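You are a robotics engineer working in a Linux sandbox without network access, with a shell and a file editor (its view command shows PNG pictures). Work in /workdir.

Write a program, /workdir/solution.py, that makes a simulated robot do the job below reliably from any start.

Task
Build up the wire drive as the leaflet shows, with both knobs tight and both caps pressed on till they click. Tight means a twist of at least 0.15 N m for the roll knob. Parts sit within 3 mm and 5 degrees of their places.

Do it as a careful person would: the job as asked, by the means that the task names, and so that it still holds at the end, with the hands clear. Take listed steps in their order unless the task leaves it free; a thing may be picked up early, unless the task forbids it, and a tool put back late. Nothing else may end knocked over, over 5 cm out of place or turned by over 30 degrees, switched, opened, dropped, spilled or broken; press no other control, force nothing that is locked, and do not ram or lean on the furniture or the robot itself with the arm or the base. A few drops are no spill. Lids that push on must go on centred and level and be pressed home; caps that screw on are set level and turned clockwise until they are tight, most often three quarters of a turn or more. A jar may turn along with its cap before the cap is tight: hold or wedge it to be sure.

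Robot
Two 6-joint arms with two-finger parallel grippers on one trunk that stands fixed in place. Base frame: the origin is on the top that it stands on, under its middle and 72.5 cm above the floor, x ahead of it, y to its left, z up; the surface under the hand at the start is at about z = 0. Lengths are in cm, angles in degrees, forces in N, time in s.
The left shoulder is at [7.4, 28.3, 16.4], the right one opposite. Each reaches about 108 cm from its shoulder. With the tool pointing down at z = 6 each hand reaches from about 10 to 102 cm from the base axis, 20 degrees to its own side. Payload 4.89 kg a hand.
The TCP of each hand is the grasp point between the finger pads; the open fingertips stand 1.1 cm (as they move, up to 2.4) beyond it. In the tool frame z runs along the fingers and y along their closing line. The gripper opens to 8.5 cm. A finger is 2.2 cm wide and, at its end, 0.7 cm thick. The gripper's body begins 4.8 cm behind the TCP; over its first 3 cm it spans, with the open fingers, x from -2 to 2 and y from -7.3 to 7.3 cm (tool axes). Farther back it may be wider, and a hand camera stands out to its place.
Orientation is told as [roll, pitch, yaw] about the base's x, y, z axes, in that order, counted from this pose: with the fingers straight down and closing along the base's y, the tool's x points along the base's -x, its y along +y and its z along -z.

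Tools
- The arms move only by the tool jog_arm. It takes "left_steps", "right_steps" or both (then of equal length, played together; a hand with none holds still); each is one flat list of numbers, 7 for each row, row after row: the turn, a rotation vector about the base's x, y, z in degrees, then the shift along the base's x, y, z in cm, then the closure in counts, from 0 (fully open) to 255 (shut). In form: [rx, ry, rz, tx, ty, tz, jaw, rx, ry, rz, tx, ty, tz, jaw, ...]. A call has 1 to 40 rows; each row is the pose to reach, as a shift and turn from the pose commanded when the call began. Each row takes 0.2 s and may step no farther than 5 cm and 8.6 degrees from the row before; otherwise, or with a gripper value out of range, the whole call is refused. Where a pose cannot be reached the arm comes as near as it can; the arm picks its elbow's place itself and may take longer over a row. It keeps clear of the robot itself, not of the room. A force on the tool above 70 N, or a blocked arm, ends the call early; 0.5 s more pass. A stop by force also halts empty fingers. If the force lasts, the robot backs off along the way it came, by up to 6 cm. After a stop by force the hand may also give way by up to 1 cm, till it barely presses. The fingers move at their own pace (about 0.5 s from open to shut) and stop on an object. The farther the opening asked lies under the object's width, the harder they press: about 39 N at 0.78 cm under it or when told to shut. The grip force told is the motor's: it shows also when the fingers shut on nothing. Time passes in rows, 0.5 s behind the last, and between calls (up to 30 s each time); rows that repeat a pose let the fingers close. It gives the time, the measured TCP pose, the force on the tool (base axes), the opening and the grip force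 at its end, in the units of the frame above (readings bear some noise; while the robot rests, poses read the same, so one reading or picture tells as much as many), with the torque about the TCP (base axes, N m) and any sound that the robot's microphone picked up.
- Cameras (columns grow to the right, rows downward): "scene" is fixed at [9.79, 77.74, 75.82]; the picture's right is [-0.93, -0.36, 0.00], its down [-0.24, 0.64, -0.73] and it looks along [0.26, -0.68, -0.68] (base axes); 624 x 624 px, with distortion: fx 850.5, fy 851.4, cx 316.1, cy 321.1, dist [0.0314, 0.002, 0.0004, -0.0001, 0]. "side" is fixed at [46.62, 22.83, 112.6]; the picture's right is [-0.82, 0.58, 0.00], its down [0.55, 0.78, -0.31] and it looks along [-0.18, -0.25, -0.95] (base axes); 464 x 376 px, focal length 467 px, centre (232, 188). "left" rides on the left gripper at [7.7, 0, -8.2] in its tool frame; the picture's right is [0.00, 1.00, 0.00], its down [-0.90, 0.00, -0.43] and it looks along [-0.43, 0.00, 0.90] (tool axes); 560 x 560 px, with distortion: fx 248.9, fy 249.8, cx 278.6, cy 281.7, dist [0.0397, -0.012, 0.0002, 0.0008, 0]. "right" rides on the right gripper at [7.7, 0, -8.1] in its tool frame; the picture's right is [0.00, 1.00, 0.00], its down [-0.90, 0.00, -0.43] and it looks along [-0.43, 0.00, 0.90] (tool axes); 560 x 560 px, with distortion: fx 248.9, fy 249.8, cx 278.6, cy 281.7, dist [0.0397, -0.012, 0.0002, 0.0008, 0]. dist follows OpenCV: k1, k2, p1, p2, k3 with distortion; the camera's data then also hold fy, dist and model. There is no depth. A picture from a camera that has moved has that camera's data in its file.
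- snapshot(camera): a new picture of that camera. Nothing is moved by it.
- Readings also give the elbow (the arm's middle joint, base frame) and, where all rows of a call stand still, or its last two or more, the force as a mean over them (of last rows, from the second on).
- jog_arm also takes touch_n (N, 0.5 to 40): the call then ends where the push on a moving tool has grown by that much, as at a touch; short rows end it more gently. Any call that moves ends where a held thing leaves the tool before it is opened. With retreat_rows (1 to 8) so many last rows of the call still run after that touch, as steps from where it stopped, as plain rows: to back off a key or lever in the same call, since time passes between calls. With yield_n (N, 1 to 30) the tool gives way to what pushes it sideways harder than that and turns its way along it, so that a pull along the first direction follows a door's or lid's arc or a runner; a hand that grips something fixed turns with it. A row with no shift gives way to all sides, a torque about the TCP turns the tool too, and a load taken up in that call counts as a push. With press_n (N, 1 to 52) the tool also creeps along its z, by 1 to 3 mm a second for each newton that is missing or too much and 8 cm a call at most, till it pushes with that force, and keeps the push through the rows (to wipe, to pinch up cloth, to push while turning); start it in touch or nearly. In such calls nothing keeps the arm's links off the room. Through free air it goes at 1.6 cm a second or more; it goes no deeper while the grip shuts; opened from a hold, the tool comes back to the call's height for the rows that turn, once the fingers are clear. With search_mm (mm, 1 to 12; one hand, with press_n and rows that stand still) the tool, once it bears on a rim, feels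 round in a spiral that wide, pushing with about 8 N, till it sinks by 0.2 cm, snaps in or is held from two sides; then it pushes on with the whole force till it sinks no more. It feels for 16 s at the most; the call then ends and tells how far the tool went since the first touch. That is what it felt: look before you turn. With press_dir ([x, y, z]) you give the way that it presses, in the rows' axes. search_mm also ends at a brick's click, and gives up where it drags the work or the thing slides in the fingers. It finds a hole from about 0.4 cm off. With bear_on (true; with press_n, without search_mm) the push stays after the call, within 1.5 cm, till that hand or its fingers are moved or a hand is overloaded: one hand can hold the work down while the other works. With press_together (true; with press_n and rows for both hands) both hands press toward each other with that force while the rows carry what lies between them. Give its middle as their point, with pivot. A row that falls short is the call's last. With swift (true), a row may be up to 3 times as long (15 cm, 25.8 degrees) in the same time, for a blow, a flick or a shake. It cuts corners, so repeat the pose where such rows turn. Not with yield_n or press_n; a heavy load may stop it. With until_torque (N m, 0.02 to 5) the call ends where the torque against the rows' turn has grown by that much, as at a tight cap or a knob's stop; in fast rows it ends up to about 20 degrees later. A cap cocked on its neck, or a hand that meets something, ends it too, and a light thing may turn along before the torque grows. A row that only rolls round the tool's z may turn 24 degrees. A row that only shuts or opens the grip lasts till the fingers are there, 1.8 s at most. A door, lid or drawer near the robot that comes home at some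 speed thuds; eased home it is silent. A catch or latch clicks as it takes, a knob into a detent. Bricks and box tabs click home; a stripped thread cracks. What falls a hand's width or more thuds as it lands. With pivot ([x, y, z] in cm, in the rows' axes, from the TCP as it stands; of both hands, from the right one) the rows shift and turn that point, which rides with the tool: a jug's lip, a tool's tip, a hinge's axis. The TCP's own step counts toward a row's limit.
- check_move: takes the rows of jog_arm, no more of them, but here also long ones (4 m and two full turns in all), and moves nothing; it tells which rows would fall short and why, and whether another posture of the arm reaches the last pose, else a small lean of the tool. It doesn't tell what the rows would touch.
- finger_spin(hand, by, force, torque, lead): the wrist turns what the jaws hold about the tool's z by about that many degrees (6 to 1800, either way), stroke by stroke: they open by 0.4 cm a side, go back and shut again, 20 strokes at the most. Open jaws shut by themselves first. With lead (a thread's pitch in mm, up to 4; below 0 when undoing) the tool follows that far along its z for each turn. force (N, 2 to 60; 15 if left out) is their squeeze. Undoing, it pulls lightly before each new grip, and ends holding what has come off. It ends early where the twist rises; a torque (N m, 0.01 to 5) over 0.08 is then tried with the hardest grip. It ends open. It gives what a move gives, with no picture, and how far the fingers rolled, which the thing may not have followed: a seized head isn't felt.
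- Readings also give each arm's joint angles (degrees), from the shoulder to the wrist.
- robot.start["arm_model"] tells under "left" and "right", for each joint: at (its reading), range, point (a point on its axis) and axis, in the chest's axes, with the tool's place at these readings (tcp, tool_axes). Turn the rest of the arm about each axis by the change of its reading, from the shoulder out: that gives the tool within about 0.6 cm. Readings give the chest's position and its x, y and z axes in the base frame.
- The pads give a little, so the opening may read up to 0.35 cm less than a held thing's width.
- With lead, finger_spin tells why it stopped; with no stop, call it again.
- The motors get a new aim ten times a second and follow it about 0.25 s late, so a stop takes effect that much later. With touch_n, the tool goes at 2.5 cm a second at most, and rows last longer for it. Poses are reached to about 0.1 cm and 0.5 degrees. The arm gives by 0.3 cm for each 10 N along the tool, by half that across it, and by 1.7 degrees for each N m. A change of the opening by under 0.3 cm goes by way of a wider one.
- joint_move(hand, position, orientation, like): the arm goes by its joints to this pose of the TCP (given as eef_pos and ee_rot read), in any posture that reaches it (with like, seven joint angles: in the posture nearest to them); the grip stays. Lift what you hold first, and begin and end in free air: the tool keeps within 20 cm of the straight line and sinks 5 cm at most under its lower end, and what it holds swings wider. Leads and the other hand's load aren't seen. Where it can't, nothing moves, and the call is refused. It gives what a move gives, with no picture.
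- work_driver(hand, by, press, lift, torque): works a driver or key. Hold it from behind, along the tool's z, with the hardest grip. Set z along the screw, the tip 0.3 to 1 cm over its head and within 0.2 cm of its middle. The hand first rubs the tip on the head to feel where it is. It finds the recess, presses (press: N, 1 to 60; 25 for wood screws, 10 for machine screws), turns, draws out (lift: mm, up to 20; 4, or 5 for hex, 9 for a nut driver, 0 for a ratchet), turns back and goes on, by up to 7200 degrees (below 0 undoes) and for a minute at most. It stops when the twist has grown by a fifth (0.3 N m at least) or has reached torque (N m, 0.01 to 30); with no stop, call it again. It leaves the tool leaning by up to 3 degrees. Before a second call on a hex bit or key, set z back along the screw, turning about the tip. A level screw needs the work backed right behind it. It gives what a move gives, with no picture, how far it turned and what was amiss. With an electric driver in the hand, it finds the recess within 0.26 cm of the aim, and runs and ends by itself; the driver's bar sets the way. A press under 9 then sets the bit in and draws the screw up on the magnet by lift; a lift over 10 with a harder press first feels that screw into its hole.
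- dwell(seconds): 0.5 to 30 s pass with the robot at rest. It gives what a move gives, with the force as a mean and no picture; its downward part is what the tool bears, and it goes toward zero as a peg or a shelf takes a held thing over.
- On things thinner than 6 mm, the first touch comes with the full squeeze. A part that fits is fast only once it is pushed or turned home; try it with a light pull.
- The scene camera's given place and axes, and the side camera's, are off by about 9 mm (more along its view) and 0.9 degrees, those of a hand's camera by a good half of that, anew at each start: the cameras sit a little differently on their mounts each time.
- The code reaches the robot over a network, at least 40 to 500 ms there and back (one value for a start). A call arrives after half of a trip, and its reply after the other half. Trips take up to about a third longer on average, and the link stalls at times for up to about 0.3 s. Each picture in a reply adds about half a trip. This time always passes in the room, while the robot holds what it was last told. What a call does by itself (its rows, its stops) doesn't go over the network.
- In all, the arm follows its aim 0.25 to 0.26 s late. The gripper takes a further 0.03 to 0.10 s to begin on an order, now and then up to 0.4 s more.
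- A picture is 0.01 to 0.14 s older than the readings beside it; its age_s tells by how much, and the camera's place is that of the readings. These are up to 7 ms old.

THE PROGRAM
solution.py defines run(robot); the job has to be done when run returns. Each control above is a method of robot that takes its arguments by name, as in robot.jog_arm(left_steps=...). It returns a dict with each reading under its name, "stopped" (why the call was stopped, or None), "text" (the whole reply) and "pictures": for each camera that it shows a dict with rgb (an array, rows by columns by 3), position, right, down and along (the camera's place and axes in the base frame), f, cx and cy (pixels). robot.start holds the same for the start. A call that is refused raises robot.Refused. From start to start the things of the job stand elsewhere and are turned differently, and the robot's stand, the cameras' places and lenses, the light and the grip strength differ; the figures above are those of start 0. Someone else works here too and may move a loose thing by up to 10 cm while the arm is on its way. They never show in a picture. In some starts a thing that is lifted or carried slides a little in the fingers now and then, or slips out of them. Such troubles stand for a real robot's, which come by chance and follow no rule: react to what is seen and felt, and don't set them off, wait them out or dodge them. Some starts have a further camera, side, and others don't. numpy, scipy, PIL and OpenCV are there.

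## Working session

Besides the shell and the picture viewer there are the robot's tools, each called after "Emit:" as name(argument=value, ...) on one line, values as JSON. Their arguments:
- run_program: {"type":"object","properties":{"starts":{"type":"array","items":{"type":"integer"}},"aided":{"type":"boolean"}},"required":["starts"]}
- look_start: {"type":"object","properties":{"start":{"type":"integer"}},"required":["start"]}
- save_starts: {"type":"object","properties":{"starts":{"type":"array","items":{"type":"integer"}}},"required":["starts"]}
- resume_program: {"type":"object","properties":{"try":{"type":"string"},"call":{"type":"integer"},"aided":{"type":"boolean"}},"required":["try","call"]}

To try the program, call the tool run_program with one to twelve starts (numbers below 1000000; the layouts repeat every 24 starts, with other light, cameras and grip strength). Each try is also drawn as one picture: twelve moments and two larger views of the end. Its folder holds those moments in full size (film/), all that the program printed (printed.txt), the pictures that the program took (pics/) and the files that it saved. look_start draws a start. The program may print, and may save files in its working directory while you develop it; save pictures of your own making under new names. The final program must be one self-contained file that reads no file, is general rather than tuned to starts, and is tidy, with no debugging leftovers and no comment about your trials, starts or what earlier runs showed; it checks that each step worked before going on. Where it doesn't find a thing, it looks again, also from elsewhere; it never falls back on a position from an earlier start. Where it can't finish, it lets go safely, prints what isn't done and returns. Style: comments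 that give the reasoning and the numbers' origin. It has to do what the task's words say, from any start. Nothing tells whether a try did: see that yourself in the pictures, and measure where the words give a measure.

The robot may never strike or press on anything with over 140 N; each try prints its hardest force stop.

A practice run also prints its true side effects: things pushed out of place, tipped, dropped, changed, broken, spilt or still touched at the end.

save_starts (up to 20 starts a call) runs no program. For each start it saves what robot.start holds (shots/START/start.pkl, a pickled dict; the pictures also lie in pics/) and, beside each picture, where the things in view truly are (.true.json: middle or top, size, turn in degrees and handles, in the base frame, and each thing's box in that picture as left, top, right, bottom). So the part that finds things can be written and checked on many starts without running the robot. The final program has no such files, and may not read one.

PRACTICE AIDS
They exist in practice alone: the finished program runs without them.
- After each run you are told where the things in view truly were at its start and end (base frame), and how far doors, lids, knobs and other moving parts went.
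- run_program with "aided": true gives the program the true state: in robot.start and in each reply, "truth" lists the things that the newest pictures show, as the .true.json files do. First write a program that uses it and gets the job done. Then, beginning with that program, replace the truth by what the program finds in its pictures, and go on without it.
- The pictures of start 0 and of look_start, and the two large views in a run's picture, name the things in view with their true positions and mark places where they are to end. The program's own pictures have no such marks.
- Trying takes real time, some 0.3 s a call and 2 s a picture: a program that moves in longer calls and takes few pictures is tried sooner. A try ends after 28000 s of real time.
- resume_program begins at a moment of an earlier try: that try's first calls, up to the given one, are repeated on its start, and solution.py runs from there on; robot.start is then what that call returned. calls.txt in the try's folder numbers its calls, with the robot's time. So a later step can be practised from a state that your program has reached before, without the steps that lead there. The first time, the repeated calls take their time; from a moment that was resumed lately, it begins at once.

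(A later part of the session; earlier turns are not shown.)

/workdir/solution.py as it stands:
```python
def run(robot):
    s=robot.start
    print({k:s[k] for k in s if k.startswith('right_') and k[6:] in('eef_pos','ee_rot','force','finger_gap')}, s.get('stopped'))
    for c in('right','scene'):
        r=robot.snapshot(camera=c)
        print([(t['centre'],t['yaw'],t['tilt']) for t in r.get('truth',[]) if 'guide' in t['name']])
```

Emit:
resume_program(try="022_start1004", call=117, aided=true)

```text
start 1004: the program ran to its end; ended at 183 s after 2 calls; force stops 1, the hardest at 93 N; side effects: none; picture: runs/026_start1004/film.png
truly, at the start (base frame, cm): wire guide middle [21.6, -10.8, 1.2], turned -119.0 degrees; wire guide middle [36.6, 1.7, 1.2], turned -61.0 degrees; wire guide middle [27.2, -2.7, 1.2], turned 150.0 degrees; roll spacer middle [29.7, 3.8, 0.4], turned 59.0 degrees; drive roll middle [13.8, -9.5, 0.6], turned -38.0 degrees; pressure arm middle [14.8, 1.3, 1.5], turned -152.0 degrees; pressure roll middle [35.2, 12.8, 0.6], turned -99.0 degrees; roll spacer middle [21.1, -29.6, 0.4], turned 1.0 degrees; drive roll middle [52.3, -20.7, 0.6], turned 140.0 degrees; pressure arm middle [37.8, -39.9, 1.5], turned -174.0 degrees; drive guard middle [57.9, -47.1, 1.4], turned -92.0 degrees; roll knob middle [35.8, -3.3, 0.8], turned 25.0 degrees; axle cap middle [25.9, 10.9, 0.7], turned -162.0 degrees; roll knob middle [45.9, -42.6, 0.8], turned -1.0 degrees; axle cap middle [24.1, -25.6, 0.7], turned 106.0 degrees; wire drive leaflet middle [53.1, 11.8, 13.3], turned -82.0 degrees
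truly, at the end (base frame, cm): wire guide middle [35.0, -20.0, 7.2], turned -90.0 degrees; wire guide middle [37.2, -18.7, 6.6], turned -75.0 degrees; wire guide middle [35.0, -28.0, 7.2], turned 90.0 degrees; roll spacer middle [29.7, 3.8, 0.4], turned 59.0 degrees; drive roll middle [13.8, -9.5, 0.6], turned -38.0 degrees; pressure arm middle [14.8, 1.3, 1.5], turned -152.0 degrees; pressure roll middle [35.2, 12.8, 0.6], turned -99.0 degrees; roll spacer middle [21.1, -29.6, 0.4], turned 1.0 degrees; drive roll middle [52.3, -20.7, 0.6], turned 140.0 degrees; pressure arm middle [37.8, -39.9, 1.5], turned -174.0 degrees; pressure roll middle [18.8, -37.6, 0.6], turned -132.0 degrees; drive guard middle [57.9, -47.1, 1.4], turned -92.0 degrees; roll knob middle [35.8, -3.3, 0.8], turned 25.0 degrees; axle cap middle [25.9, 10.9, 0.7], turned -162.0 degrees; roll knob middle [45.9, -42.6, 0.8], turned -1.0 degrees; axle cap middle [24.1, -25.6, 0.7], turned 106.0 degrees
{'right_eef_pos': [39.18, -20.84, 12.33], 'right_ee_rot': [3.7, 2.7, -13.3], 'right_force': [0.1, -0.8, 0.5], 'right_finger_gap': 0.0} stopped in row 5 (right hand): the force on the tool passed its limit at 93 N (the readings are from after the stop); the commanded pose is now the measured one
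[([35.0, -20.0, 7.2], -90.0, 0), ([37.2, -18.7, 6.6], -75.0, 90), ([35.0, -28.0, 7.2], 90.0, 0)]
[([35.0, -20.0, 7.2], -90.0, 0), ([37.2, -18.7, 6.6], -75.0, 90), ([35.0, -28.0, 7.2], 90.0, 0)]
```

```bash
cd /workdir && ls && cat mk.sh && wc -l src/*.py && cat ed.py
```

```text
ba1.pkl
ba1.py
ba2.py
ba3.py
ba4.pkl
ba4.py
devlib.txt
dl.py
dv.sh
e1.py
e2.py
e3.py
ed.py
good_022.py
grid.py
layouts.pkl
mk.sh
montage.py
ov.py
pics
proto.txt
runs
shots
solution.py
src
src_bak1
src_bak2
src_bak3
start0
t1.py
t10.py
t11.py
t12.py
t13.py
t14.py
t15.py
t16.py
t17.py
t18.py
t19.py
t2.py
t20.py
t21.py
t22.py
t23.py
t24.py
t25.py
t26.py
t27.py
t28.py
t29.py
t3.py
t30.py
t31.py
t32.py
t33.py
t34.py
t35.py
t4.py
t5.py
t6.py
t7.py
t8.py
t9.py
truthlib.py
tv.sh
v
vis0.py
vis1.py
#!/bin/sh
cd /workdir; cat src/p*.py $(for x in "$@"; do echo src/dev_$x.py; done) > solution.py; python3 -m pyflakes solution.py 2>/dev/null; python3 -c "import ast;ast.parse(open('solution.py').read())"; wc -l solution.py
   15 src/dev_acc.py
   25 src/dev_drop.py
   76 src/dev_log.py
   21 src/dev_reach.py
    2 src/dev_stop.py
   47 src/dev_survey.py
  244 src/p1_core.py
  229 src/p2_shapes.py
  108 src/p3_fit.py
  304 src/p4_find.py
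  224 src/p5_plan.py
  145 src/p6_stray.py
  455 src/p7_job.py
 1895 total
def sub(f,a,b,n=1):
    import glob
    f=glob.glob(f'/workdir/src/{f}*')[0]; s=open(f).read(); assert s.count(a)==n,(f,a,s.count(a)); open(f,'w').write(s.replace(a,b))
def block(f,a,b,new):
    import glob
    f=glob.glob(f'/workdir/src/{f}*')[0]; s=open(f).read(); i=s.index(a); j=s.index(b,i+1) if b else len(s); open(f,'w').write(s[:i]+new+s[j:])
```

```bash
cd /workdir && cat src/p5*.py
```

```text
# ---------------------------------------------------------------------------- room for the hand

# From the robot's arm model: the wrist's middle lies 24.2 behind the TCP, 13.3 beside the plane
# of the upper arm and forearm, and 10 from the axis of the forearm's end. Its housings are 6 in radius.
WRIST_BACK, WRIST_ASIDE, WRIST_AHEAD, WRIST_RADIUS = 24.2, 13.3, 10.0, 6.0
TWIST_LIMIT = 165       # the last joint ends at 175
TRAVEL_HEIGHT = 16.5    # what is held then clears the fixture's highest pins by 1.5


@lru_cache(maxsize=None)
def hand_points(gap):
    """Points on the hand's surface in the tool frame, closest together at the fingertips."""
    profile = finger_profile(gap)[::-1]
    points = []
    for z in np.r_[profile[-1, 0] - np.arange(0, 3, 0.4), np.arange(-1.5, -8, -0.9)]:
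        half, inner, outer = [np.interp(z, profile[:, 0], column) for column in profile[:, 1:].T]
        points += [(x, side * y, z) for side in (1, -1) for x in np.linspace(-half, half, 7)
                   for y in np.linspace(inner, outer, 3 if z > -3 else 7)]
    # The palm and flange are some 4.6 in radius; the camera is a 4.5 cube behind its lens.
    # Their undersides are filled in closely enough for no pin of the fixture to pass between the points.
    rings = [(radius, -8) for radius in np.arange(2.6, 4.7, 0.5)] + [(4.6, z) for z in np.arange(-9.5, -22, -2)]
    points += [(radius * np.cos(a), radius * np.sin(a), z) for radius, z in rings for a in np.radians(range(0, 360, 9))]
    cube = [(x, y, z) for z, count in ((0.5, 8), (-1, 4), (-2.5, 4), (-4, 4))
            for x, y in product(np.linspace(-2.3, 2.3, count), repeat=2)]
    return np.vstack([points, apply(CAMERA_MOUNT, cube)])


def gaps(points, obstacles):
    """How far each point is from the obstacles, each of which is taken to reach down to the bench."""
    return np.min([distance_to(shape, pose, points, endless=True) for shape, pose in obstacles], 0)


def gap_between(points, obstacles):
    return gaps(points, obstacles).min()


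def lean_of(pose):
    return np.degrees(np.arcsin(np.clip(pose[2, 0], -1, 1)))


def arm_heading(arm, pose):
    """Which way the arm's plane points when the tool is at this pose."""
    wrist = apply(pose, [0, 0, -WRIST_BACK])[:2] - arm.base
    aside = np.arcsin(min(WRIST_ASIDE / np.hypot(*wrist), 1.0))
    return np.degrees(np.arctan2(wrist[1], wrist[0]) + arm.side * aside)


def twist_of(arm, pose):
    """About the last joint's angle at this pose."""
    return wrap(yaw_of(pose) - arm_heading(arm, pose))


def wrist_room(arm, pose, obstacles):
    """How far the wrist and the forearm's end stay from the tall ones among the obstacles."""
    tall = [(shape, where) for shape, where in obstacles if shape is WALL or shape is LEAFLET or shape is FIXTURE]
    ahead, across, _ = turn('z', arm_heading(arm, pose)).T
    back, middle = np.cross(across, pose[:3, 2]), apply(pose, [0, 0, -WRIST_BACK])
    second = middle + WRIST_AHEAD * back / np.linalg.norm(back)
    forearm = [second + arm.side * WRIST_ASIDE * across - length * ahead for length in (0, 8, 16)]
    return gap_between(np.array([middle, second] + forearm), tall) - WRIST_RADIUS if tall else np.inf


def hand_room(tool, gap, obstacles):
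    return gap_between(apply(tool, hand_points(round(gap, 1))), obstacles)


def in_sight(tool, point, obstacles):
    """Whether the hand's camera has a free line of sight to this point."""
    return gap_between(np.linspace(point, apply(tool, CAMERA_MOUNT[:3, 3]), 15), obstacles) > 0.5


def drawn_back(pose, height):
    """The pose drawn back along the fingers till it is at least this high."""
    return pose @ frame([0, 0, min((height - pose[2, 3]) / pose[2, 2], 0)])


def swing(arm, first, last, turning):
    """A way from one high pose to another, round the arm's own base.

    Going round keeps the hand out of the ring near the base that it cannot reach. The twist goes
    straight from one value to the other, so the last joint never passes its end; `turning`
    gives the part of the way (from, to) in which it does so.
    """
    ends = []
    for pose, near in ((first, arm.twist), (last, 0)):
        x, y = pose[:2, 3] - arm.base
        twist = near + wrap(twist_of(arm, pose) - near)
        ends.append(np.array([np.hypot(x, y), np.arctan2(y, x), pose[2, 3], twist, lean_of(pose)]))
    change = ends[1] - ends[0]
    count = int(np.ceil(max(difference(first, last)[0] / 6, abs(change[3]) / 25 / np.ptp(turning), 2)))
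    way = [first]
    for k in range(1, count):
        radius, bearing, z = (ends[0] + change * k / count)[:3]
        twist, lean = (ends[0] + change * np.interp(k / count, turning, (0, 1)))[3:]
        x, y = arm.base + radius * np.array([np.cos(bearing), np.sin(bearing)])
        yaw = twist + np.degrees(bearing)
        for _ in range(4):      # a leaning tool's yaw moves its wrist, and so the arm's heading
            yaw = twist + arm_heading(arm, tool_pose(x, y, z, yaw, lean))
        way.append(tool_pose(x, y, z, yaw, lean))
    return way + [last]


def clear_ways(arm, goal, obstacles, load=np.zeros((0, 3)), lowest=TRAVEL_HEIGHT):
    """Ways up, across and down to the goal on which hand, wrist and load (points in the tool frame) touch nothing."""
    points = np.vstack([hand_points(round(arm.gap, 1))[::3], load])

    def room(pose):
        return np.minimum([gap_between(apply(pose, points), obstacles), wrist_room(arm, pose, obstacles)], 1.4)

    def free(poses, *ends):
        """Where a stretch begins or ends close to something, it may stay about as close."""
        needed = np.min([room(end) for end in ends], 0) - 0.2
        return all(np.all(room(pose) > needed) for pose in poses)

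    def exits(pose, height):
        """A leaning hand leaves along its fingers or straight up."""
        ways = [drawn_back(pose, height), lifted(pose, max(height - pose[2, 3], 0))]
        ways = ways[:1] if difference(*ways)[0] < 2 else ways
        return [end for end in ways if free(between(pose, end, 2), pose)]

    for height in sorted({lowest, TRAVEL_HEIGHT, 24, 33}):
        for turning, first, last in product([(0, 1), (0.5, 1), (0, 0.5)], exits(arm.aim, height), exits(goal, height)):
            way = swing(arm, first, last, turning)
            if free(way[1:-1], first, last):
                yield way + [goal]


# ---------------------------------------------------------------------------- choosing a grasp

HOVER = 3.5         # this far over a grasp the fingertips clear the tallest loose part (3.0)
LEAN_RANGE = -30, 60    # beyond these leans the camera or the palm would touch the bench
PLAY = 0.6          # the least by which the fingers open wider than a part
# The least lean toward its own base with which a hand gets down so near to that base, by check_move.
REACH_RADIUS, REACH_LEAN = (13, 15, 19, 25, 25.5), (50, 35, 20, 20, 0)


@dataclass(eq=False)
class Grasp:
    arm: Arm
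    part: Part
    grip: Grip
    yaw: float          # of the hand, in the part's frame
    lean: float = 0.0   # in the plane of the pads
    cant: float = 0.0   # across it: this tips the part a little as the pads close on it
    aside: float = 0.0  # how far beside the pads' middle the part is taken
    room: float = 0.0   # round the hand
    merit: float = 0.0

    @property
    def kind(self):
        return (self.part.fallen or self.part).kind

    @property
    def tips(self):
        """The fingertips' height; of a canted hand, the lower finger stays 0.15 over the bench."""
        return max(self.grip.tips, 0.15 + (self.grip.width / 2 + 1.0) * abs(np.sin(np.radians(self.cant))))

    @property
    def hold(self):
        """The part's pose in the tool frame. The fingers are 2.2 wide: leaning, their low corners take it."""
        back = 0.83 * np.clip(self.lean / 30, -1, 1)
        rise = (1.1 - abs(back)) * abs(np.sin(np.radians(self.lean)))
        tips = tool_pose(self.grip.along, 0, self.tips + rise, self.yaw, self.lean)
        return inverse(tips @ frame([back + self.aside, 0, -tip_length(self.grip.width)]))

    @property
    def canted(self):
        """The part's pose, turned by the cant about the middle of what the pads cover."""
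        pivot = upright(self.grip.along, 0, (self.tips + self.part.kind.height) / 2, self.yaw)
        return self.part.pose @ pivot @ frame(np.zeros(3), turn('x', self.cant)) @ inverse(pivot)

    @property
    def tool(self):
        return self.canted @ inverse(self.hold)

    @property
    def hover(self):
        return self.canted @ frame(HOVER * UP) @ inverse(self.hold)


def suits(arm, tool):
    """A first guess at whether the arm gets to this pose; check_move has the last word."""
    x, y = tool[:2, 3] - arm.base
    least = np.interp(np.hypot(x, y), REACH_RADIUS, REACH_LEAN)
    outward = abs(wrap(yaw_of(tool) - np.degrees(np.arctan2(y, x)))) < 50
    at_other_base = np.linalg.norm(tool[:2, 3] - arm.base * [1, -1]) < 28
    return abs(twist_of(arm, tool)) < TWIST_LIMIT and not at_other_base and (
        least == 0 or outward and lean_of(tool) > least - 8)


# Attitudes as (lean, cant, aside), from the one that is fit for seating to those for tight corners.
UPRIGHT = [(0, 0, 0)]
LEANING = [(lean, 0, 0) for lean in (-25, 0, 20, 35, 50, 60)]
CANTED = [(lean, cant, aside) for lean in (0, 20, 45) for cant in (-20, -12, -5, 0, 5, 12, 20) for aside in (-0.6, 0, 0.6)]


def grasps(arms, part, obstacles, grips, attitudes):
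    """All grasps of a part that leave the hand room, each with its merit."""
    for grip in grips:
        for yaw, attitude in product(grip.yaws, attitudes):
            grasp = Grasp(None, part, grip, yaw, *attitude)
            tool = grasp.tool
            # The higher finger must still cover 0.3 of the part.
            if grasp.tips + grip.width / 2 * abs(np.sin(np.radians(grasp.cant))) > part.kind.height - 0.3:
                continue
            able = [arm for arm in arms if suits(arm, tool) and wrist_room(arm, tool, obstacles) > 0.5]
            room = hand_room(tool, grip.width + PLAY, obstacles) if able else 0
            if room > 0.15 and (not grasp.cant or hand_room(grasp.hover, grip.width + PLAY, obstacles) > 0.15):
                seen = in_sight(grasp.hover, apply(part.pose, [grip.along, 0, 1]), obstacles)
                merit = (min(room, 0.4) + 0.6 * min(room, 1.0) + 0.6 * seen + 0.2 * grip.exact + part.support
                         - 0.006 * abs(grasp.lean) - 0.02 * abs(grasp.cant) - 0.4 * abs(grasp.aside))
                for arm in able:
                    stretch = max(np.linalg.norm(tool[:2, 3] - arm.base), 35)
                    yield replace(grasp, arm=arm, room=room, merit=merit - 0.004 * stretch - 0.0005 * abs(twist_of(arm, tool)))


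def seating(kind, seat, hold, yaw):
    """The tool pose that puts a held part on its seat, as near to this yaw as its symmetry allows."""
    extra = wrap(yaw - yaw_of(seat @ inverse(hold)))
    if kind.symmetry:
        extra -= wrap(extra, kind.symmetry)
    return seat @ upright(0, 0, 0, extra) @ inverse(hold)
```

```bash
cd /workdir && sed -n 1,420p src/p7_job.py
```

```text
# ---------------------------------------------------------------------------- the job

# Tool poses (x, y to the arm's own side, z, lean) from which the two cameras cover the bench.
OVERVIEW = [(42, 36, 32, 0), (28, 36, 30, 25), (24, 13, 30, 25), (42, 13, 32, 0)]
# Tool poses (x, y, z, yaw, lean) in the fixture's frame that show it, and the bench round it, from several sides.
CLOSE_UPS = [(0, 0, 17, -90, 0), (0, 0, 17, 0, 0), (0, 0, 17, 90, 0), (1, 0, 22, 0, 25)]


class Job:
    """What is known to stand where, and the steps that change it."""

    def __init__(self, robot):
        self.robot = robot
        self.arms = [Arm(robot, name) for name in ('left', 'right')]
        self.own_body = [(TRUNK, np.eye(4))] + [(ARM_FOOT, frame([*arm.base, 0])) for arm in self.arms]
        self.fixed = list(self.own_body)
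        self.fixture = self.spots = None
        self.loose, self.seated = [], []
        self.held = None        # the grasp of what is in the hand
        self.hold = None        # and that part's pose in the tool frame
        self.spoiled = []       # (arm, tool pose) of grasps that were planned but did not work
        self.failures = 0       # at the seat in hand
        # Pictures that show nothing of use can leave numpy or OpenCV with empty data; that too calls for a new look.
        self.troubles = Failed, robot.Refused, ValueError, cv2.error

    def obstacles(self, without=None):
        return self.fixed + [part.body for part in self.loose + self.seated if part is not without]

    def load(self):
        """Points on the held part, in the tool frame."""
        return Part(self.held.kind, self.hold).surface if self.held else np.zeros((0, 3))

    def missing(self):
        """The kinds of which fewer stand on the bench than are still to be put in."""
        return list(Counter(kind for kind, _ in SEATS[len(self.seated):]) - Counter(part.kind for part in self.loose))

    # ------------------------------------------------------------------------ getting about

    def way_to(self, arm, goal, lowest=TRAVEL_HEIGHT):
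        return next(filter(arm.can_follow, islice(clear_ways(arm, goal, self.obstacles(), self.load(), lowest), 10)), None)

    def travel(self, arm, goal, lowest=TRAVEL_HEIGHT):
        way = self.way_to(arm, goal, lowest)
        if way is None:
            raise Failed(f'the {arm.name} arm has no clear way to {goal[:3, 3].round()}')
        arm.move(way, settle=2)

    def park(self, arm):
        """High up and well to its own side, where it is out of the other arm's way."""
        goal = tool_pose(*arm.base + [36, 17 * arm.side], 36, 0)
        if difference(arm.aim, goal)[0] > 1:
            self.travel(arm, goal)

    def use(self, arm):
        for other in self.arms:
            if other is not arm:
                self.park(other)

    def reaches(self, arm, tool):
        """Whether the arm can come down to this pose from above, with 0.6 to spare toward its base."""
        self.use(arm)
        hover, inward = lifted(tool, HOVER), arm.base - tool[:2, 3]
        spare = frame([*0.6 * inward / np.linalg.norm(inward), 0])
        way = next(clear_ways(arm, hover, self.obstacles()), None)
        return way is not None and arm.can_follow(way + [spare @ hover, spare @ tool, tool])

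    def first_in_reach(self, options):
        """The best of the (merit, arm, tool poses, result) options whose poses the arm can reach."""
        refused = list(self.spoiled)
        for _, arm, tools, result in sorted(options, key=lambda option: -option[0]):
            if not any(arm is other and np.all(np.less(difference(tool, pose), (2, 14)))
                       for tool in tools for other, pose in refused):
                blocked = next((tool for tool in tools if not self.reaches(arm, tool)), None)
                if blocked is None:
                    return result
                refused.append((arm, blocked))
        return None

    # ------------------------------------------------------------------------ looking

    def look_from(self, arm, poses):
        """Yields a view from each of these poses that the arm can safely get to."""
        self.use(arm)
        arm.set_opening(OPEN)
        for pose in poses:
            room = min(hand_room(pose, OPEN, self.obstacles()), wrist_room(arm, pose, self.obstacles()))
            way = room > 1.5 and abs(twist_of(arm, pose)) < TWIST_LIMIT and self.way_to(arm, pose)
            if way:
                arm.move(way, settle=2)     # a picture is up to 0.14 s older than its pose
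                yield arm.look()

    def survey(self):
        """Finds the fixture, its surroundings and the loose parts, and calibrates both cameras."""
        swivel, views = (0, 0, 35, -35)[self.failures % 4], []      # after failures, it looks from elsewhere
        for arm in self.arms:
            own = list(self.look_from(arm, [tool_pose(x, y * arm.side, z, swivel, lean) for x, y, z, lean in OVERVIEW]))
            if not own:
                raise Failed(f'the {arm.name} arm has no clear way to look over the bench')
            arm.bench_hue = bench_hue(own)
            views += own
        fixture = find_fixture(views) if self.fixture is None else self.fixture
        if fixture is None:
            raise Failed('the fixture is not to be seen')
        self.map_surroundings(fixture, views)
        poses = [fixture @ tool_pose(x, y, z, yaw + swivel, lean) for x, y, z, yaw, lean in CLOSE_UPS]
        close_ups = [view for arm in self.arms[::-1] for view in self.look_from(arm, poses)]
        if self.fixture is None:
            fixture, support = calibrate(fixture, views + close_ups)
            if support < 0.5:       # a good fit has about 0.75
                raise Failed('the fixture does not fit its pictures')
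            self.fixture = fixture
            self.map_surroundings(fixture, views)
        views += close_ups
        for view in views:
            view.hidden = 0.0
        self.spots = bare_spots(views)
        earlier, self.loose = self.loose, find_parts(views, self.fixed + [part.body for part in self.seated])
        if earlier:
            self.loose = [part for part in self.loose if self.trusts(part, earlier)]
        for kind in self.missing():
            self.recover(self.hunt(kind, views, close_ups))

    def trusts(self, part, earlier):
        """From afar a fallen part can pass for a standing one, so newcomers like the last one handled are in doubt."""
        known = any(other.kind is part.kind and np.linalg.norm((other.pose - part.pose)[:3, 3]) < 0.7 for other in earlier)
        unlike = part.kind.colour != SEATS[len(self.seated)][0].colour
        return known or unlike or part.support > 0.7 and part.kind not in (GUIDE, KNOB, CAP)

    def map_surroundings(self, fixture, views):
        for view in views:
            view.hidden = body_mask(view, [(FIXTURE, fixture)])
        self.fixed = self.own_body + find_surroundings(views) + [(FIXTURE, fixture)]

    def confirm(self, part, view):
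        """Corrects a part's place by a close look. Returns whether a grasp planned for it still holds."""
        view.hidden = body_mask(view, self.fixed)
        if len(outline(view, part.kind.shape, part.pose)) < 20:
            return True     # it is out of this camera's sight, so the fingers have to tell
        seen = locate(part.kind, part.pose, [view])
        if seen.support < 0.45:
            self.loose.remove(part)
            self.loose += find_parts([view], self.obstacles())
            if part.kind in self.missing():
                raise Failed(f'a {part.kind.name} is not where it was')
            return False
        change = wrap(yaw_of(seen.pose) - yaw_of(part.pose), part.kind.symmetry or 1e-9)
        shift = np.linalg.norm(seen.pose[:3, 3] - part.pose[:3, 3])
        part.pose = upright(*seen.pose[:3, 3], yaw_of(part.pose) + change)
        part.close_looks += 1
        # Where close looks go on differing about the yaw, the look at the held part has the last word.
        return shift < 0.5 and (abs(change) < 8 or part.close_looks > 1)

    # ------------------------------------------------------------------------ getting a lost part back

    def hide_known(self, kind, views, fixture=FIXTURE):
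        """Masks what could be taken for this kind: parts of its colour, and the others' axles and handles."""
        parts = [(part.kind.shape[part.kind.colour != kind.colour:], part.pose) for part in self.loose + self.seated]
        for view in views:
            view.hidden = body_mask(view, self.fixed[:-1] + [(fixture, self.fixture)] + parts)

    def inspect(self, kind, spot):
        """Looks at a spot on the bench from all sides, as slantwise as may be, and searches there."""
        views = []
        for arm in sorted(self.arms, key=lambda arm: np.linalg.norm(arm.base - spot[:2])):
            for twist in range(-144, 145, 72) if len(views) < 3 else ():
                yaw = arm_heading(arm, tool_pose(*spot, 0)) + twist
                poses = [tool_pose(*spot, yaw, lean) @ frame([2.5, 0, -kind.radius - distance])
                         for lean in (-10, 20, 50) for distance in (6, 12)]
                poses = [pose for pose in poses if suits(arm, pose) and in_sight(pose, spot + UP, self.obstacles())]
                views += islice(self.look_from(arm, poses), 1)
        self.hide_known(kind, views)
        return search(kind, spot, views)

    def hunt(self, kind, views, close_ups):
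        """The best match for a missing part, on the bench or else on the fixture's plate."""
        self.hide_known(kind, views)
        found = [Part(kind, np.eye(4), 0.0)]
        for spot in list(islice(odd_spots(kind, views, 0.6), 4)):
            found.append(self.inspect(kind, spot))
            if found[-1].support > 0.6:
                return found[-1]
        self.hide_known(kind, close_ups, [prism for prism in FIXTURE if prism.foot >= PLATE_TOP and kind.colour == 'grey'])
        found += [search(kind, spot, close_ups) for spot in odd_spots(kind, close_ups, PLATE_TOP + 1.4)
                  if gap_between(spot[None], self.fixed[-1:]) < 2]
        return max(found, key=lambda part: part.support)

    def recover(self, part):
        """Makes a part that was found stand on the bench. One upside down takes two quarter turns."""
        kind, (next_kind, seat) = part.kind, SEATS[len(self.seated)]
        seat = self.fixture @ seat
        for _ in range(5):
            if part.support < 0.5:      # the fixture's own edges can lend a false match up to 0.45
                return
            turned = wrap(yaw_of(part.pose) - yaw_of(seat), kind.symmetry or 1e-9)
            shift, angle = difference(seat @ upright(0, 0, 0, yaw_of(part.pose) - yaw_of(seat) - turned), part.pose)
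            if kind is next_kind and kind not in (KNOB, CAP) and shift < 0.3 and angle < 5:
                return self.seated.append(Part(kind, seat))
            if tilt_of(part.pose) < 12 and gap_between(part.surface, self.obstacles()) > 0.1 and part.lowest < 1:
                return self.loose.append(Part(kind, upright(*part.pose[:2, 3], 0, yaw_of(part.pose)), part.support))
            self.pick(self.plan_fetch(list(stand_ins(part)), kind))
            part = self.inspect(kind, self.set_down())

    # ------------------------------------------------------------------------ picking up

    def plan_direct(self, kind, seat):
        """An upright grasp that also leaves the hand room at the seat, with the hand's yaw there."""
        options, rooms = [], {}
        for part in self.loose:
            if part.kind is not kind:
                continue
            obstacles = self.obstacles(part)
            for grasp in grasps(self.arms, part, obstacles, [grip for grip in kind.grips if grip.exact], UPRIGHT):
                for extra in range(0, 360, kind.symmetry or 15):
                    goal = seat @ upright(0, 0, 0, extra) @ inverse(grasp.hold)
                    key = grasp.grip, (grasp.yaw + extra) % 360
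                    if key not in rooms:
                        # At the seat the plate is always near; a little higher, the room to the sides shows.
                        rooms[key] = [hand_room(lifted(goal, z), grasp.grip.width + PLAY, obstacles) for z in (0, 0.4)]
                    if grasp.room > 0.3 and rooms[key][0] > 0.05 and suits(grasp.arm, goal):
                        turning = abs(twist_of(grasp.arm, goal) - twist_of(grasp.arm, grasp.tool))
                        merit = grasp.merit + np.minimum(rooms[key], (0.4, 0.8)).sum() - 0.0005 * turning
                        options.append((merit, grasp.arm, [grasp.tool, goal], (grasp, yaw_of(goal))))
        return self.first_in_reach(options)

    def plan_fetch(self, parts, kind):
        """Any grasp, leaning or canted if need be, that gets one of these parts out of a cramped place."""
        for attitudes, room in ((LEANING, 0.35), (LEANING + CANTED, 0)):
            options = [(rescue_merit(grasp) if part.fallen else grasp.merit, grasp.arm, [grasp.tool], grasp) for part in parts
                       for grasp in grasps(self.arms, part, self.obstacles(part), part.kind.grips, attitudes) if grasp.room > room]
            grasp = self.first_in_reach(option for option in options if option[0] is not None)
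            if grasp:
                return grasp
        raise Failed(f'no {kind.name} is to be seen within reach')

    def pick(self, grasp):
        """Takes the part up. Returns False if a close look shows that the grasp needs a new plan."""
        arm, grip, part = grasp.arm, grasp.grip, grasp.part
        self.use(arm)
        arm.set_opening(grip.width + np.clip(2 * grasp.room, PLAY, 1.4))
        try:
            self.travel(arm, grasp.hover)
            if not part.fallen and not self.confirm(part, arm.look()):
                return False
            self.loose = [other for other in self.loose if other is not part]
            self.close_on(grasp)
        except Failed:
            self.spoiled.append((arm, grasp.tool))
            raise
        self.held, self.hold = grasp, inverse(arm.measured) @ grasp.canted
        # The fingers have drawn the part to their middle, and squared it if it has flat sides.
        if len(grip.yaws) == 2:
            self.hold[:3, :3] = grasp.hold[:3, :3]
        self.hold[1, 3] = grasp.hold[1, 3]
        if part.fallen:
            self.hold = self.hold @ inverse(part.pose) @ part.fallen.pose
        arm.move(self.way_up(arm), stride=1.5, touch_n=20)
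        return True

    def close_on(self, grasp):
        arm, grip = grasp.arm, grasp.grip
        arm.move([grasp.hover])
        stopped = arm.follow([grasp.tool], stride=0.5, settle=1, touch_n=6)
        if not stopped:
            arm.grip(0)
        if stopped or not (grip.width - 0.35 if grip.exact else 0.4) < arm.gap < grip.width + 0.25:
            why = 'they touched something on the way down' if stopped else f'they shut to {arm.gap} cm'
            arm.grip(grip.width + PLAY)
            arm.move([grasp.hover], stride=1.5)
            raise Failed(f'the fingers did not get hold of the {grasp.kind.name}: {why}')

    def way_up(self, arm):
        """Straight up, unless the part lies on the bench under something: then it is first drawn out sideways."""
        obstacles, load, start = self.obstacles(), self.load(), lifted(arm.aim, 0.2)
        if arm.aim[2, 3] < PLATE_TOP and gap_between(apply(start, load), obstacles) < 0.3:
            points = np.vstack([hand_points(round(arm.gap, 1)), load])
            start = max((frame(turn('z', way) @ [1.2, 0, 0]) @ start for way in range(0, 360, 15)),
                        key=lambda pose: gap_between(apply(pose, points), obstacles))
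        return [lifted(arm.aim, 0.2), start, frame(self.held.canted[:3, 2] * HOVER) @ start]

    def let_go(self, arm):
        arm.grip(self.held.grip.width + PLAY)
        self.held = None

    def set_down(self):
        """Puts the held part, as upright as the hand can lean, on a bare spot. Returns the spot."""
        arm, kind, obstacles, load = self.held.arm, self.held.kind, self.obstacles(), self.load()
        spots = np.c_[self.spots, np.zeros(len(self.spots))]
        room = gaps(spots, obstacles) - kind.radius
        stretch = np.linalg.norm(self.spots - arm.base, axis=1)
        rating = (np.minimum(room, 7) - 0.05 * np.linalg.norm(spots - arm.aim[:3, 3], axis=1)
                  - 10 * ((stretch < 32) | (stretch > 55) | (arm.side * spots[:, 1] < 0) | (spots[:, 0] < 18)))
        options = []
        for k, yaw in product(np.argsort(-rating)[:24:3], range(0, 360, 30)):
            tool = tool_pose(0, 0, 0, yaw, np.clip(upright_lean(self.hold), *LEAN_RANGE))
            points = apply(tool, load)
            tool = frame(spots[k] - [*points[:, :2].mean(0), points[:, 2].min()]) @ tool
            # The wrist keeps off the uprights at the wall, too.
            if suits(arm, tool) and wrist_room(arm, tool, obstacles) > 4.5 and gap_between(apply(tool, load), obstacles) > 0.5:
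                merit = min(hand_room(tool, arm.gap + PLAY, obstacles), 2) + 0.3 * rating[k]
                options.append((merit - 0.003 * abs(twist_of(arm, tool) - arm.twist), arm, [tool], tool))
        tool = self.first_in_reach(options)
        if tool is None:
            raise Failed(f'there is no room to set the {kind.name} down')
        self.travel(arm, lifted(tool, HOVER), lowest=8)
        arm.follow([lifted(tool, -0.5)], stride=0.3, settle=1, touch_n=5)
        pose, spot = arm.measured @ self.hold, apply(arm.measured, load).mean(0)
        if not self.held.part.fallen:       # how a fallen part comes to rest remains to be seen
            self.loose.append(Part(kind, upright(*pose[:2, 3], 0, yaw_of(pose))))
        self.let_go(arm)
        arm.move([lifted(arm.aim, HOVER)], stride=1.5)
        return np.r_[spot[:2], 1.0]

    # ------------------------------------------------------------------------ putting in

    def check_hold(self, arm):
        """Looks at the held part. One that has not slid is found within 0.14 cm and 3 degrees."""
        kind, view = self.held.kind, arm.look()
        spread, fits = (0.2, 0.03, 0.2, 0, 6, 2 * (kind in (DRIVE_ROLL, GUARD))), []
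        # A long slide is only found from a shifted start; to win, that has to fit clearly better.
        for x, z in [(0, 0), (0.5, 0), (-0.5, 0), (1.1, 0), (-1.1, 0), (0, 0.5)]:
            start = view.tool @ frame([x, 0, z]) @ self.hold
            pose, support = fit(kind.shape, start, [view], spread, (4, 3, 2, 1.5), axes=view.tool[:3, :3])
            fits.append((support - 0.15 * (1 + self.failures) * bool(x or z), inverse(view.tool) @ pose))
        support, hold = max(fits, key=lambda entry: entry[0])
        shift, angle = difference(self.hold, hold)
        if support < 0.3 or shift > 0.2 or angle > 4.5:
            self.hold = hold
            raise Failed(f'the {kind.name} has slid in the fingers')

    def insert(self, seat, yaw):
        arm, kind = self.held.arm, self.held.kind
        goal = seating(kind, seat, self.hold, yaw)
        self.travel(arm, lifted(goal, kind.lead_in + 1.6))      # the thin studs stand 1.1 over the shafts
        self.check_hold(arm)
        self.lower(arm, goal)
        if kind is KNOB:
            self.screw_on(arm, goal)
        self.let_go(arm)
        arm.move([lifted(arm.aim, 1), drawn_back(arm.aim, TRAVEL_HEIGHT - 2)], stride=1.5, settle=2)
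        # The twist and the click have vouched for knobs and caps. A gleam may spoil the first look at the others.
        if kind not in (KNOB, CAP) and not shows_at(Part(kind, seat), [arm.look()]):
            poses = [arm.aim @ upright(0, 0, -3, swivel) for swivel in (70, -70, 140, -140)]
            if not any(shows_at(Part(kind, seat), [view]) for view in self.look_from(arm, poses)):
                raise Failed(f'the {kind.name} is not seen on its seat')
        self.seated.append(Part(kind, seat))

    def lower(self, arm, goal):
        """Brings the held part down onto its seat: a knob onto its thread, a cap till it clicks."""
        kind = self.held.kind

        def height():
            return arm.measured[2, 3] - goal[2, 3]

        def home():
            if arm.gap < self.held.grip.width - 0.5:
                raise Failed(f'the {kind.name} has left the fingers')
            if kind is CAP:
                return 'snap' in arm.reply['text']
            return height() < (0.8 if kind is KNOB else 0.2) and np.hypot(*(arm.measured - goal)[:2, 3]) < 0.4

        for _ in range(3):
            # 0.3 past the seat the arm pushes with 10 N, by its given stiffness.
            arm.follow([lifted(goal, -0.3)], stride=0.15, settle=1, touch_n=10)
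            if not home() and height() > kind.lead_in - 0.3:    # it bears on a rim
                arm.play([arm.aim] * 3, press_n=12, search_mm=3)
            if not home() and height() < kind.lead_in - 0.3:    # it is in, but binds; at 27 N it would slide in the fingers
                arm.play([arm.aim] * 6, press_n=22 if kind is CAP else 14)
            if home():
                return
            if arm.follow([lifted(arm.aim, kind.lead_in + 0.4 - height())], stride=0.3, touch_n=15):
                break
            arm.move([lifted(goal, kind.lead_in + 0.4)])
        raise Failed(f'the {kind.name} does not go home')

    def screw_on(self, arm, goal):
        """The thread is 0.6 long at a pitch of 1 mm: some 2150 degrees, of which a call turns about 1000."""
        turned = 0
        for _ in range(4):
            rolled, stopped = arm.spin(1440, force=20, torque=0.25, lead=1.0)
            turned += rolled
            if stopped:
                break
        if 'rose to the torque' in arm.reply['text'] and (turned > 1500 or arm.measured[2, 3] - goal[2, 3] < 0.3):
            return
        # It is cocked or has not taken: it comes off again, so that it can be set on afresh.
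        arm.spin(-min(turned + 360, 1800), force=20, torque=0.5, lead=-1.0)
        raise Failed(f'the roll knob did not get tight on its seat ({stopped})')

    # ------------------------------------------------------------------------ the whole

    def install(self, kind, seat):
        """Seats a part of this kind; one that cannot be held rightly where it stands is first moved."""
        for _ in range(6):
            plan = self.plan_direct(kind, seat)
            if plan is None:
                if self.pick(self.plan_fetch([part for part in self.loose if part.kind is kind], kind)):
                    self.set_down()
            elif self.pick(plan[0]):
                return self.insert(seat, plan[1])
        raise Failed(f'no {kind.name} could be taken up')

    def free_hand(self):
        """After a failure: whatever is still held goes back on the bench."""
        if self.held:
            arm = self.held.arm
            arm.grip(0)
            # It may still be on a shaft, so it is drawn straight up; if it sticks, it is left there.
            if arm.gap < 0.4 or arm.follow([lifted(arm.aim, HOVER)], stride=0.4, touch_n=15):
                self.let_go(arm)
                arm.move([lifted(arm.aim, HOVER)], stride=1.5)
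            else:
                self.set_down()

    def build(self):
        known = False
        while len(self.seated) < len(SEATS) and self.failures < 10:
            try:
                if known:
```

```bash
cd /workdir && sed -n 420,460p src/p7_job.py; cat src/p1_core.py
```

```text
                if known:
                    kind, seat = SEATS[len(self.seated)]
                    self.install(kind, self.fixture @ seat)
                    self.failures, self.spoiled = 0, []
                else:
                    self.free_hand()
                    if self.failures != 1 or self.missing():    # a first mishap that lost nothing needs no new look
                        self.survey()
                    known = True
            except self.troubles as why:
                print(f'Trouble: {why}.')
                self.failures, known = self.failures + 1, False

    def withdraw(self):
        """Leaves the hands empty and clear of the work, whatever has gone before."""
        for step in (self.free_hand, self.put_down_here, lambda: self.park(self.arms[0]), lambda: self.park(self.arms[1])):
            try:
                step()
            except self.troubles as why:
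                print(f'Trouble: {why}.')

    def put_down_here(self):
        """The last resort for a part that is still held: straight down till it touches."""
        if self.held:
            arm = self.held.arm
            arm.follow([lifted(arm.aim, -arm.aim[2, 3])], stride=0.5, touch_n=5)
            self.let_go(arm)
            arm.move([lifted(arm.aim, HOVER)], stride=1.5)


def run(robot):
    job = Job(robot)
    job.build()
    job.withdraw()
    left = [kind.name for kind, _ in SEATS[len(job.seated):]]
    print('Not done, still to be put in: ' + ', '.join(left) if left else 'The wire drive is built up.')
"""Builds up the wire drive with two arms, guided by the two hand cameras.

Lengths are in cm and angles in degrees, in the robot's base frame (the bench top is z = 0).
"""
from collections import Counter
from dataclasses import dataclass, replace
from functools import lru_cache
from itertools import islice, product

import cv2
import numpy as np
from scipy.spatial.transform import Rotation

UP = np.array([0.0, 0.0, 1.0])


class Failed(Exception):
    """A step did not work; the message says what was seen or felt."""


# ---------------------------------------------------------------------------- frames

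def turn(axis, degrees):
    return Rotation.from_euler(axis, degrees, degrees=True).as_matrix()


def wrap(angle, period=360.0):
    return (angle + period / 2) % period - period / 2


def frame(position, rotation=np.eye(3)):
    pose = np.eye(4)
    pose[:3, :3], pose[:3, 3] = rotation, position
    return pose


def upright(x, y, z, yaw):
    return frame([x, y, z], turn('z', yaw))


def lifted(pose, height):
    return frame(height * UP) @ pose


def apply(pose, points):
    return np.asarray(points, float) @ pose[:3, :3].T + pose[:3, 3]


def inverse(pose):
    return frame(-pose[:3, :3].T @ pose[:3, 3], pose[:3, :3].T)


def nudge(step):
    """A small motion from six numbers: the shift, then a rotation vector in radians."""
    return frame(step[:3], Rotation.from_rotvec(step[3:6]).as_matrix())


def yaw_of(pose):
    return np.degrees(np.arctan2(-pose[0, 1], pose[1, 1]))


def tilt_of(pose):
    return np.degrees(np.arccos(np.clip(pose[2, 2], -1, 1)))


def difference(first, second):
    """How far two poses lie apart, in cm and in degrees."""
    change = inverse(first) @ second
    return np.linalg.norm(change[:3, 3]), np.degrees(Rotation.from_matrix(change[:3, :3]).magnitude())


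FINGERS_DOWN = np.diag([-1.0, 1.0, -1.0])


def tool_pose(x, y, z, yaw, lean=0.0):
    """The fingers close along the yaw's y; lean tips them toward the camera's side."""
    return frame([x, y, z], turn('z', yaw) @ turn('y', lean) @ FINGERS_DOWN)


# ---------------------------------------------------------------------------- pictures

# The hand camera in the tool frame, from the robot's description: it looks 25.6 degrees inward.
CAMERA_MOUNT = frame([7.7, 0.0, -8.2], turn('y', -25.57) @ turn('z', 90))


class View:
    """A hand camera's picture, placed by the tool's measured pose and the hand's mount."""

    def __init__(self, picture, arm):
        self.arm, self.tool, self.gap = arm, arm.measured.copy(), arm.gap
        self.rgb = np.asarray(picture['rgb'], np.float32)
        self.size = self.rgb.shape[0]
        # The given centre counts from the picture's corner, array indices from a pixel's middle.
        self.focal = np.array([picture['f'], picture.get('fy', picture['f'])])
        self.centre = np.array([picture['cx'], picture['cy']]) - 0.5
        self.dist = np.array(picture.get('dist', np.zeros(5)), float)
        self.layers = {}
        self.hidden = 0.0       # a mask of known things that stand before what is looked for

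    def layer(self, maker):
        """An image derived from this picture, made once."""
        if maker not in self.layers:
            self.layers[maker] = maker(self)
        return self.layers[maker]

    @property
    def pose(self):
        return self.tool @ self.arm.mount

    @property
    def eye(self):
        return self.pose[:3, 3]

    def project(self, points, pose=None):
        local = apply(inverse(self.pose if pose is None else pose), points)
        depth = np.maximum(local[..., 2], 0.1)
        x, y = local[..., 0] / depth, local[..., 1] / depth
        k1, k2, p1, p2 = self.dist[:4]
        r2 = np.minimum(x * x + y * y, 3.0)     # the lens model only holds inside the picture
        gain = 1 + k1 * r2 + k2 * r2 * r2
        return np.stack([x * gain + 2 * p1 * x * y + p2 * (r2 + 2 * x * x),
                         y * gain + 2 * p2 * x * y + p1 * (r2 + 2 * y * y)], -1) * self.focal + self.centre

    def on_level(self, pixels, z):
        """Where the rays of these pixels meet the height z."""
        matrix = np.array([[self.focal[0], 0, self.centre[0]], [0, self.focal[1], self.centre[1]], [0, 0, 1]])
        flat = cv2.undistortPoints(np.asarray(pixels, float).reshape(-1, 1, 2), matrix, self.dist)[:, 0]
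        rays = np.c_[flat, np.ones(len(flat))] @ self.pose[:3, :3].T
        return self.eye + rays * ((z - self.eye[2]) / np.minimum(rays[:, 2], -1e-3))[:, None]


def sample(image, pixels, mode=cv2.INTER_LINEAR):
    """The image's values at an array of (column, row) pairs; zero outside."""
    pixels = np.asarray(pixels, np.float32)
    grid = pixels.reshape(-1, pixels.shape[-2], 2)
    return cv2.remap(image, grid, None, mode).reshape(pixels.shape[:-1] + image.shape[2:])


# ---------------------------------------------------------------------------- arms

OPEN = 8.5


def tip_length(gap):
    """How far the fingertips stand beyond the TCP: the fingers swing forward as they close."""
    return np.interp(gap, [1.8, 2.5, 3.5, 4.5, 5.8, 7.2, 8.5], [2.41, 2.38, 2.3, 2.18, 1.93, 1.55, 1.08])


def blend(start, end, share):
    spin = Rotation.from_matrix(end[:3, :3] @ start[:3, :3].T).as_rotvec()
    return frame(start[:3, 3] + share * (end - start)[:3, 3], Rotation.from_rotvec(share * spin).as_matrix() @ start[:3, :3])


def between(start, end, stride):
    """Poses from start (left out) to end, at most stride cm and 8 degrees apart."""
    count = int(np.ceil(max(np.divide(difference(start, end), (stride, 8)).max(), 1)))
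    return [blend(start, end, k / count) for k in range(1, count + 1)]


class Arm:
    """One arm with its gripper and camera. `aim` is the commanded pose, which rows count from."""

    def __init__(self, robot, name):
        self.robot, self.name = robot, name
        self.side = 1 if name == 'left' else -1
        self.base = np.array(robot.start['arm_model'][name]['point'][0][:2])
        self.mount = CAMERA_MOUNT.copy()
        self.jaw = 0.0
        self.read(robot.start)
        self.aim = self.measured.copy()

    def read(self, reply):
        self.reply = reply
        attitude = Rotation.from_euler('xyz', reply[self.name + '_ee_rot'], degrees=True).as_matrix()
        self.measured = frame(reply[self.name + '_eef_pos'], attitude @ FINGERS_DOWN)
        self.gap = reply[self.name + '_finger_gap']
        self.twist = self.side * reply[self.name + '_joint angles'][-1]    # the right arm's readings are mirrored
        return reply

    def look(self):
        return View(self.robot.snapshot(camera=self.name)['pictures'][self.name], self)

    def rows(self, poses):
        flat, last = [], np.zeros(3)
        for pose in poses:
            spin = Rotation.from_matrix(pose[:3, :3] @ self.aim[:3, :3].T).as_rotvec(degrees=True)
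            # Past half a turn, the same attitude is told the long way round, so that the rows run on.
            other = spin * (1 - 360 / max(np.linalg.norm(spin), 1e-6))
            last = min(spin, other, key=lambda option: np.linalg.norm(option - last))
            flat += [*last, *(pose[:3, 3] - self.aim[:3, 3]), self.jaw]
        return [float(value) for value in flat]

    def can_follow(self, way):
        """Asks the robot whether these poses are in reach and clear of its own body."""
        return 'fall short' not in self.robot.check_move(**{self.name + '_steps': self.rows(way)})['text']

    def set_opening(self, gap):
        """The opening that the next rows ask for; it falls by 0.0336 cm a count."""
        self.jaw = float(np.clip((8.52 - gap) / 0.0336, 0, 255))

    def play(self, poses, **options):
        """One call of jog_arm. Returns why it ended early, or None."""
        reply = self.read(self.robot.jog_arm(**{self.name + '_steps': self.rows(poses)}, **options))
        stopped = reply['stopped'] or ('out of reach' if 'out of reach' in reply['text'] else None)
        if stopped and 'touch_n' in options:        # the aim stays on the rows' line, as far along as the tool got
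            self.aim = min(between(self.aim, poses[-1], 0.02), key=lambda pose: np.linalg.norm((pose - self.measured)[:3, 3]))
        else:
            self.aim = self.measured.copy() if stopped or 'press_n' in options else poses[-1]
        return stopped

    def follow(self, way, stride=3.5, settle=0, **options):
        """Goes through the poses in short rows, and holds the last for `settle` rows more."""
        poses = [self.aim]
        for pose in way:
            if not np.allclose(pose, poses[-1], atol=0.01) or len(poses) == 1 and pose is way[-1]:
                poses += between(poses[-1], pose, stride)
        poses = poses[1:] + poses[-1:] * settle
        for first in range(0, len(poses), 40):
            stopped = self.play(poses[first:first + 40], **options)
            if stopped:
                return stopped
        return None

    def move(self, way, **options):
        """Follows a way through free air; to be stopped on it is a failure."""
        start, stopped = self.aim, self.follow(way, **options)
        if stopped == 'out of reach':       # the way back is the one sure way on from there
            passed = np.argmin([difference(pose, self.measured)[0] for pose in way])
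            self.follow(way[:passed][::-1] + [start])
        if stopped:
            raise Failed(f'the {self.name} arm did not get through: {stopped}')
        # Each move misses by some 0.07 at random, so only a share of the miss is put down to the aim.
        self.aim = blend(self.aim, self.measured, 0.3)

    def spin(self, by, **options):
        """Turns what the fingers hold, stroke by stroke. Returns how far they rolled and why they stopped."""
        reply = self.read(self.robot.finger_spin(hand=self.name, by=by, **options))
        self.aim = self.measured.copy()
        return reply['fingers rolled'], reply['stopped']

    def grip(self, gap):
        """Sets the fingers where the hand is; a gap of 0 is the hardest grip."""
        self.set_opening(gap)
        self.play([self.aim] * 2)
```

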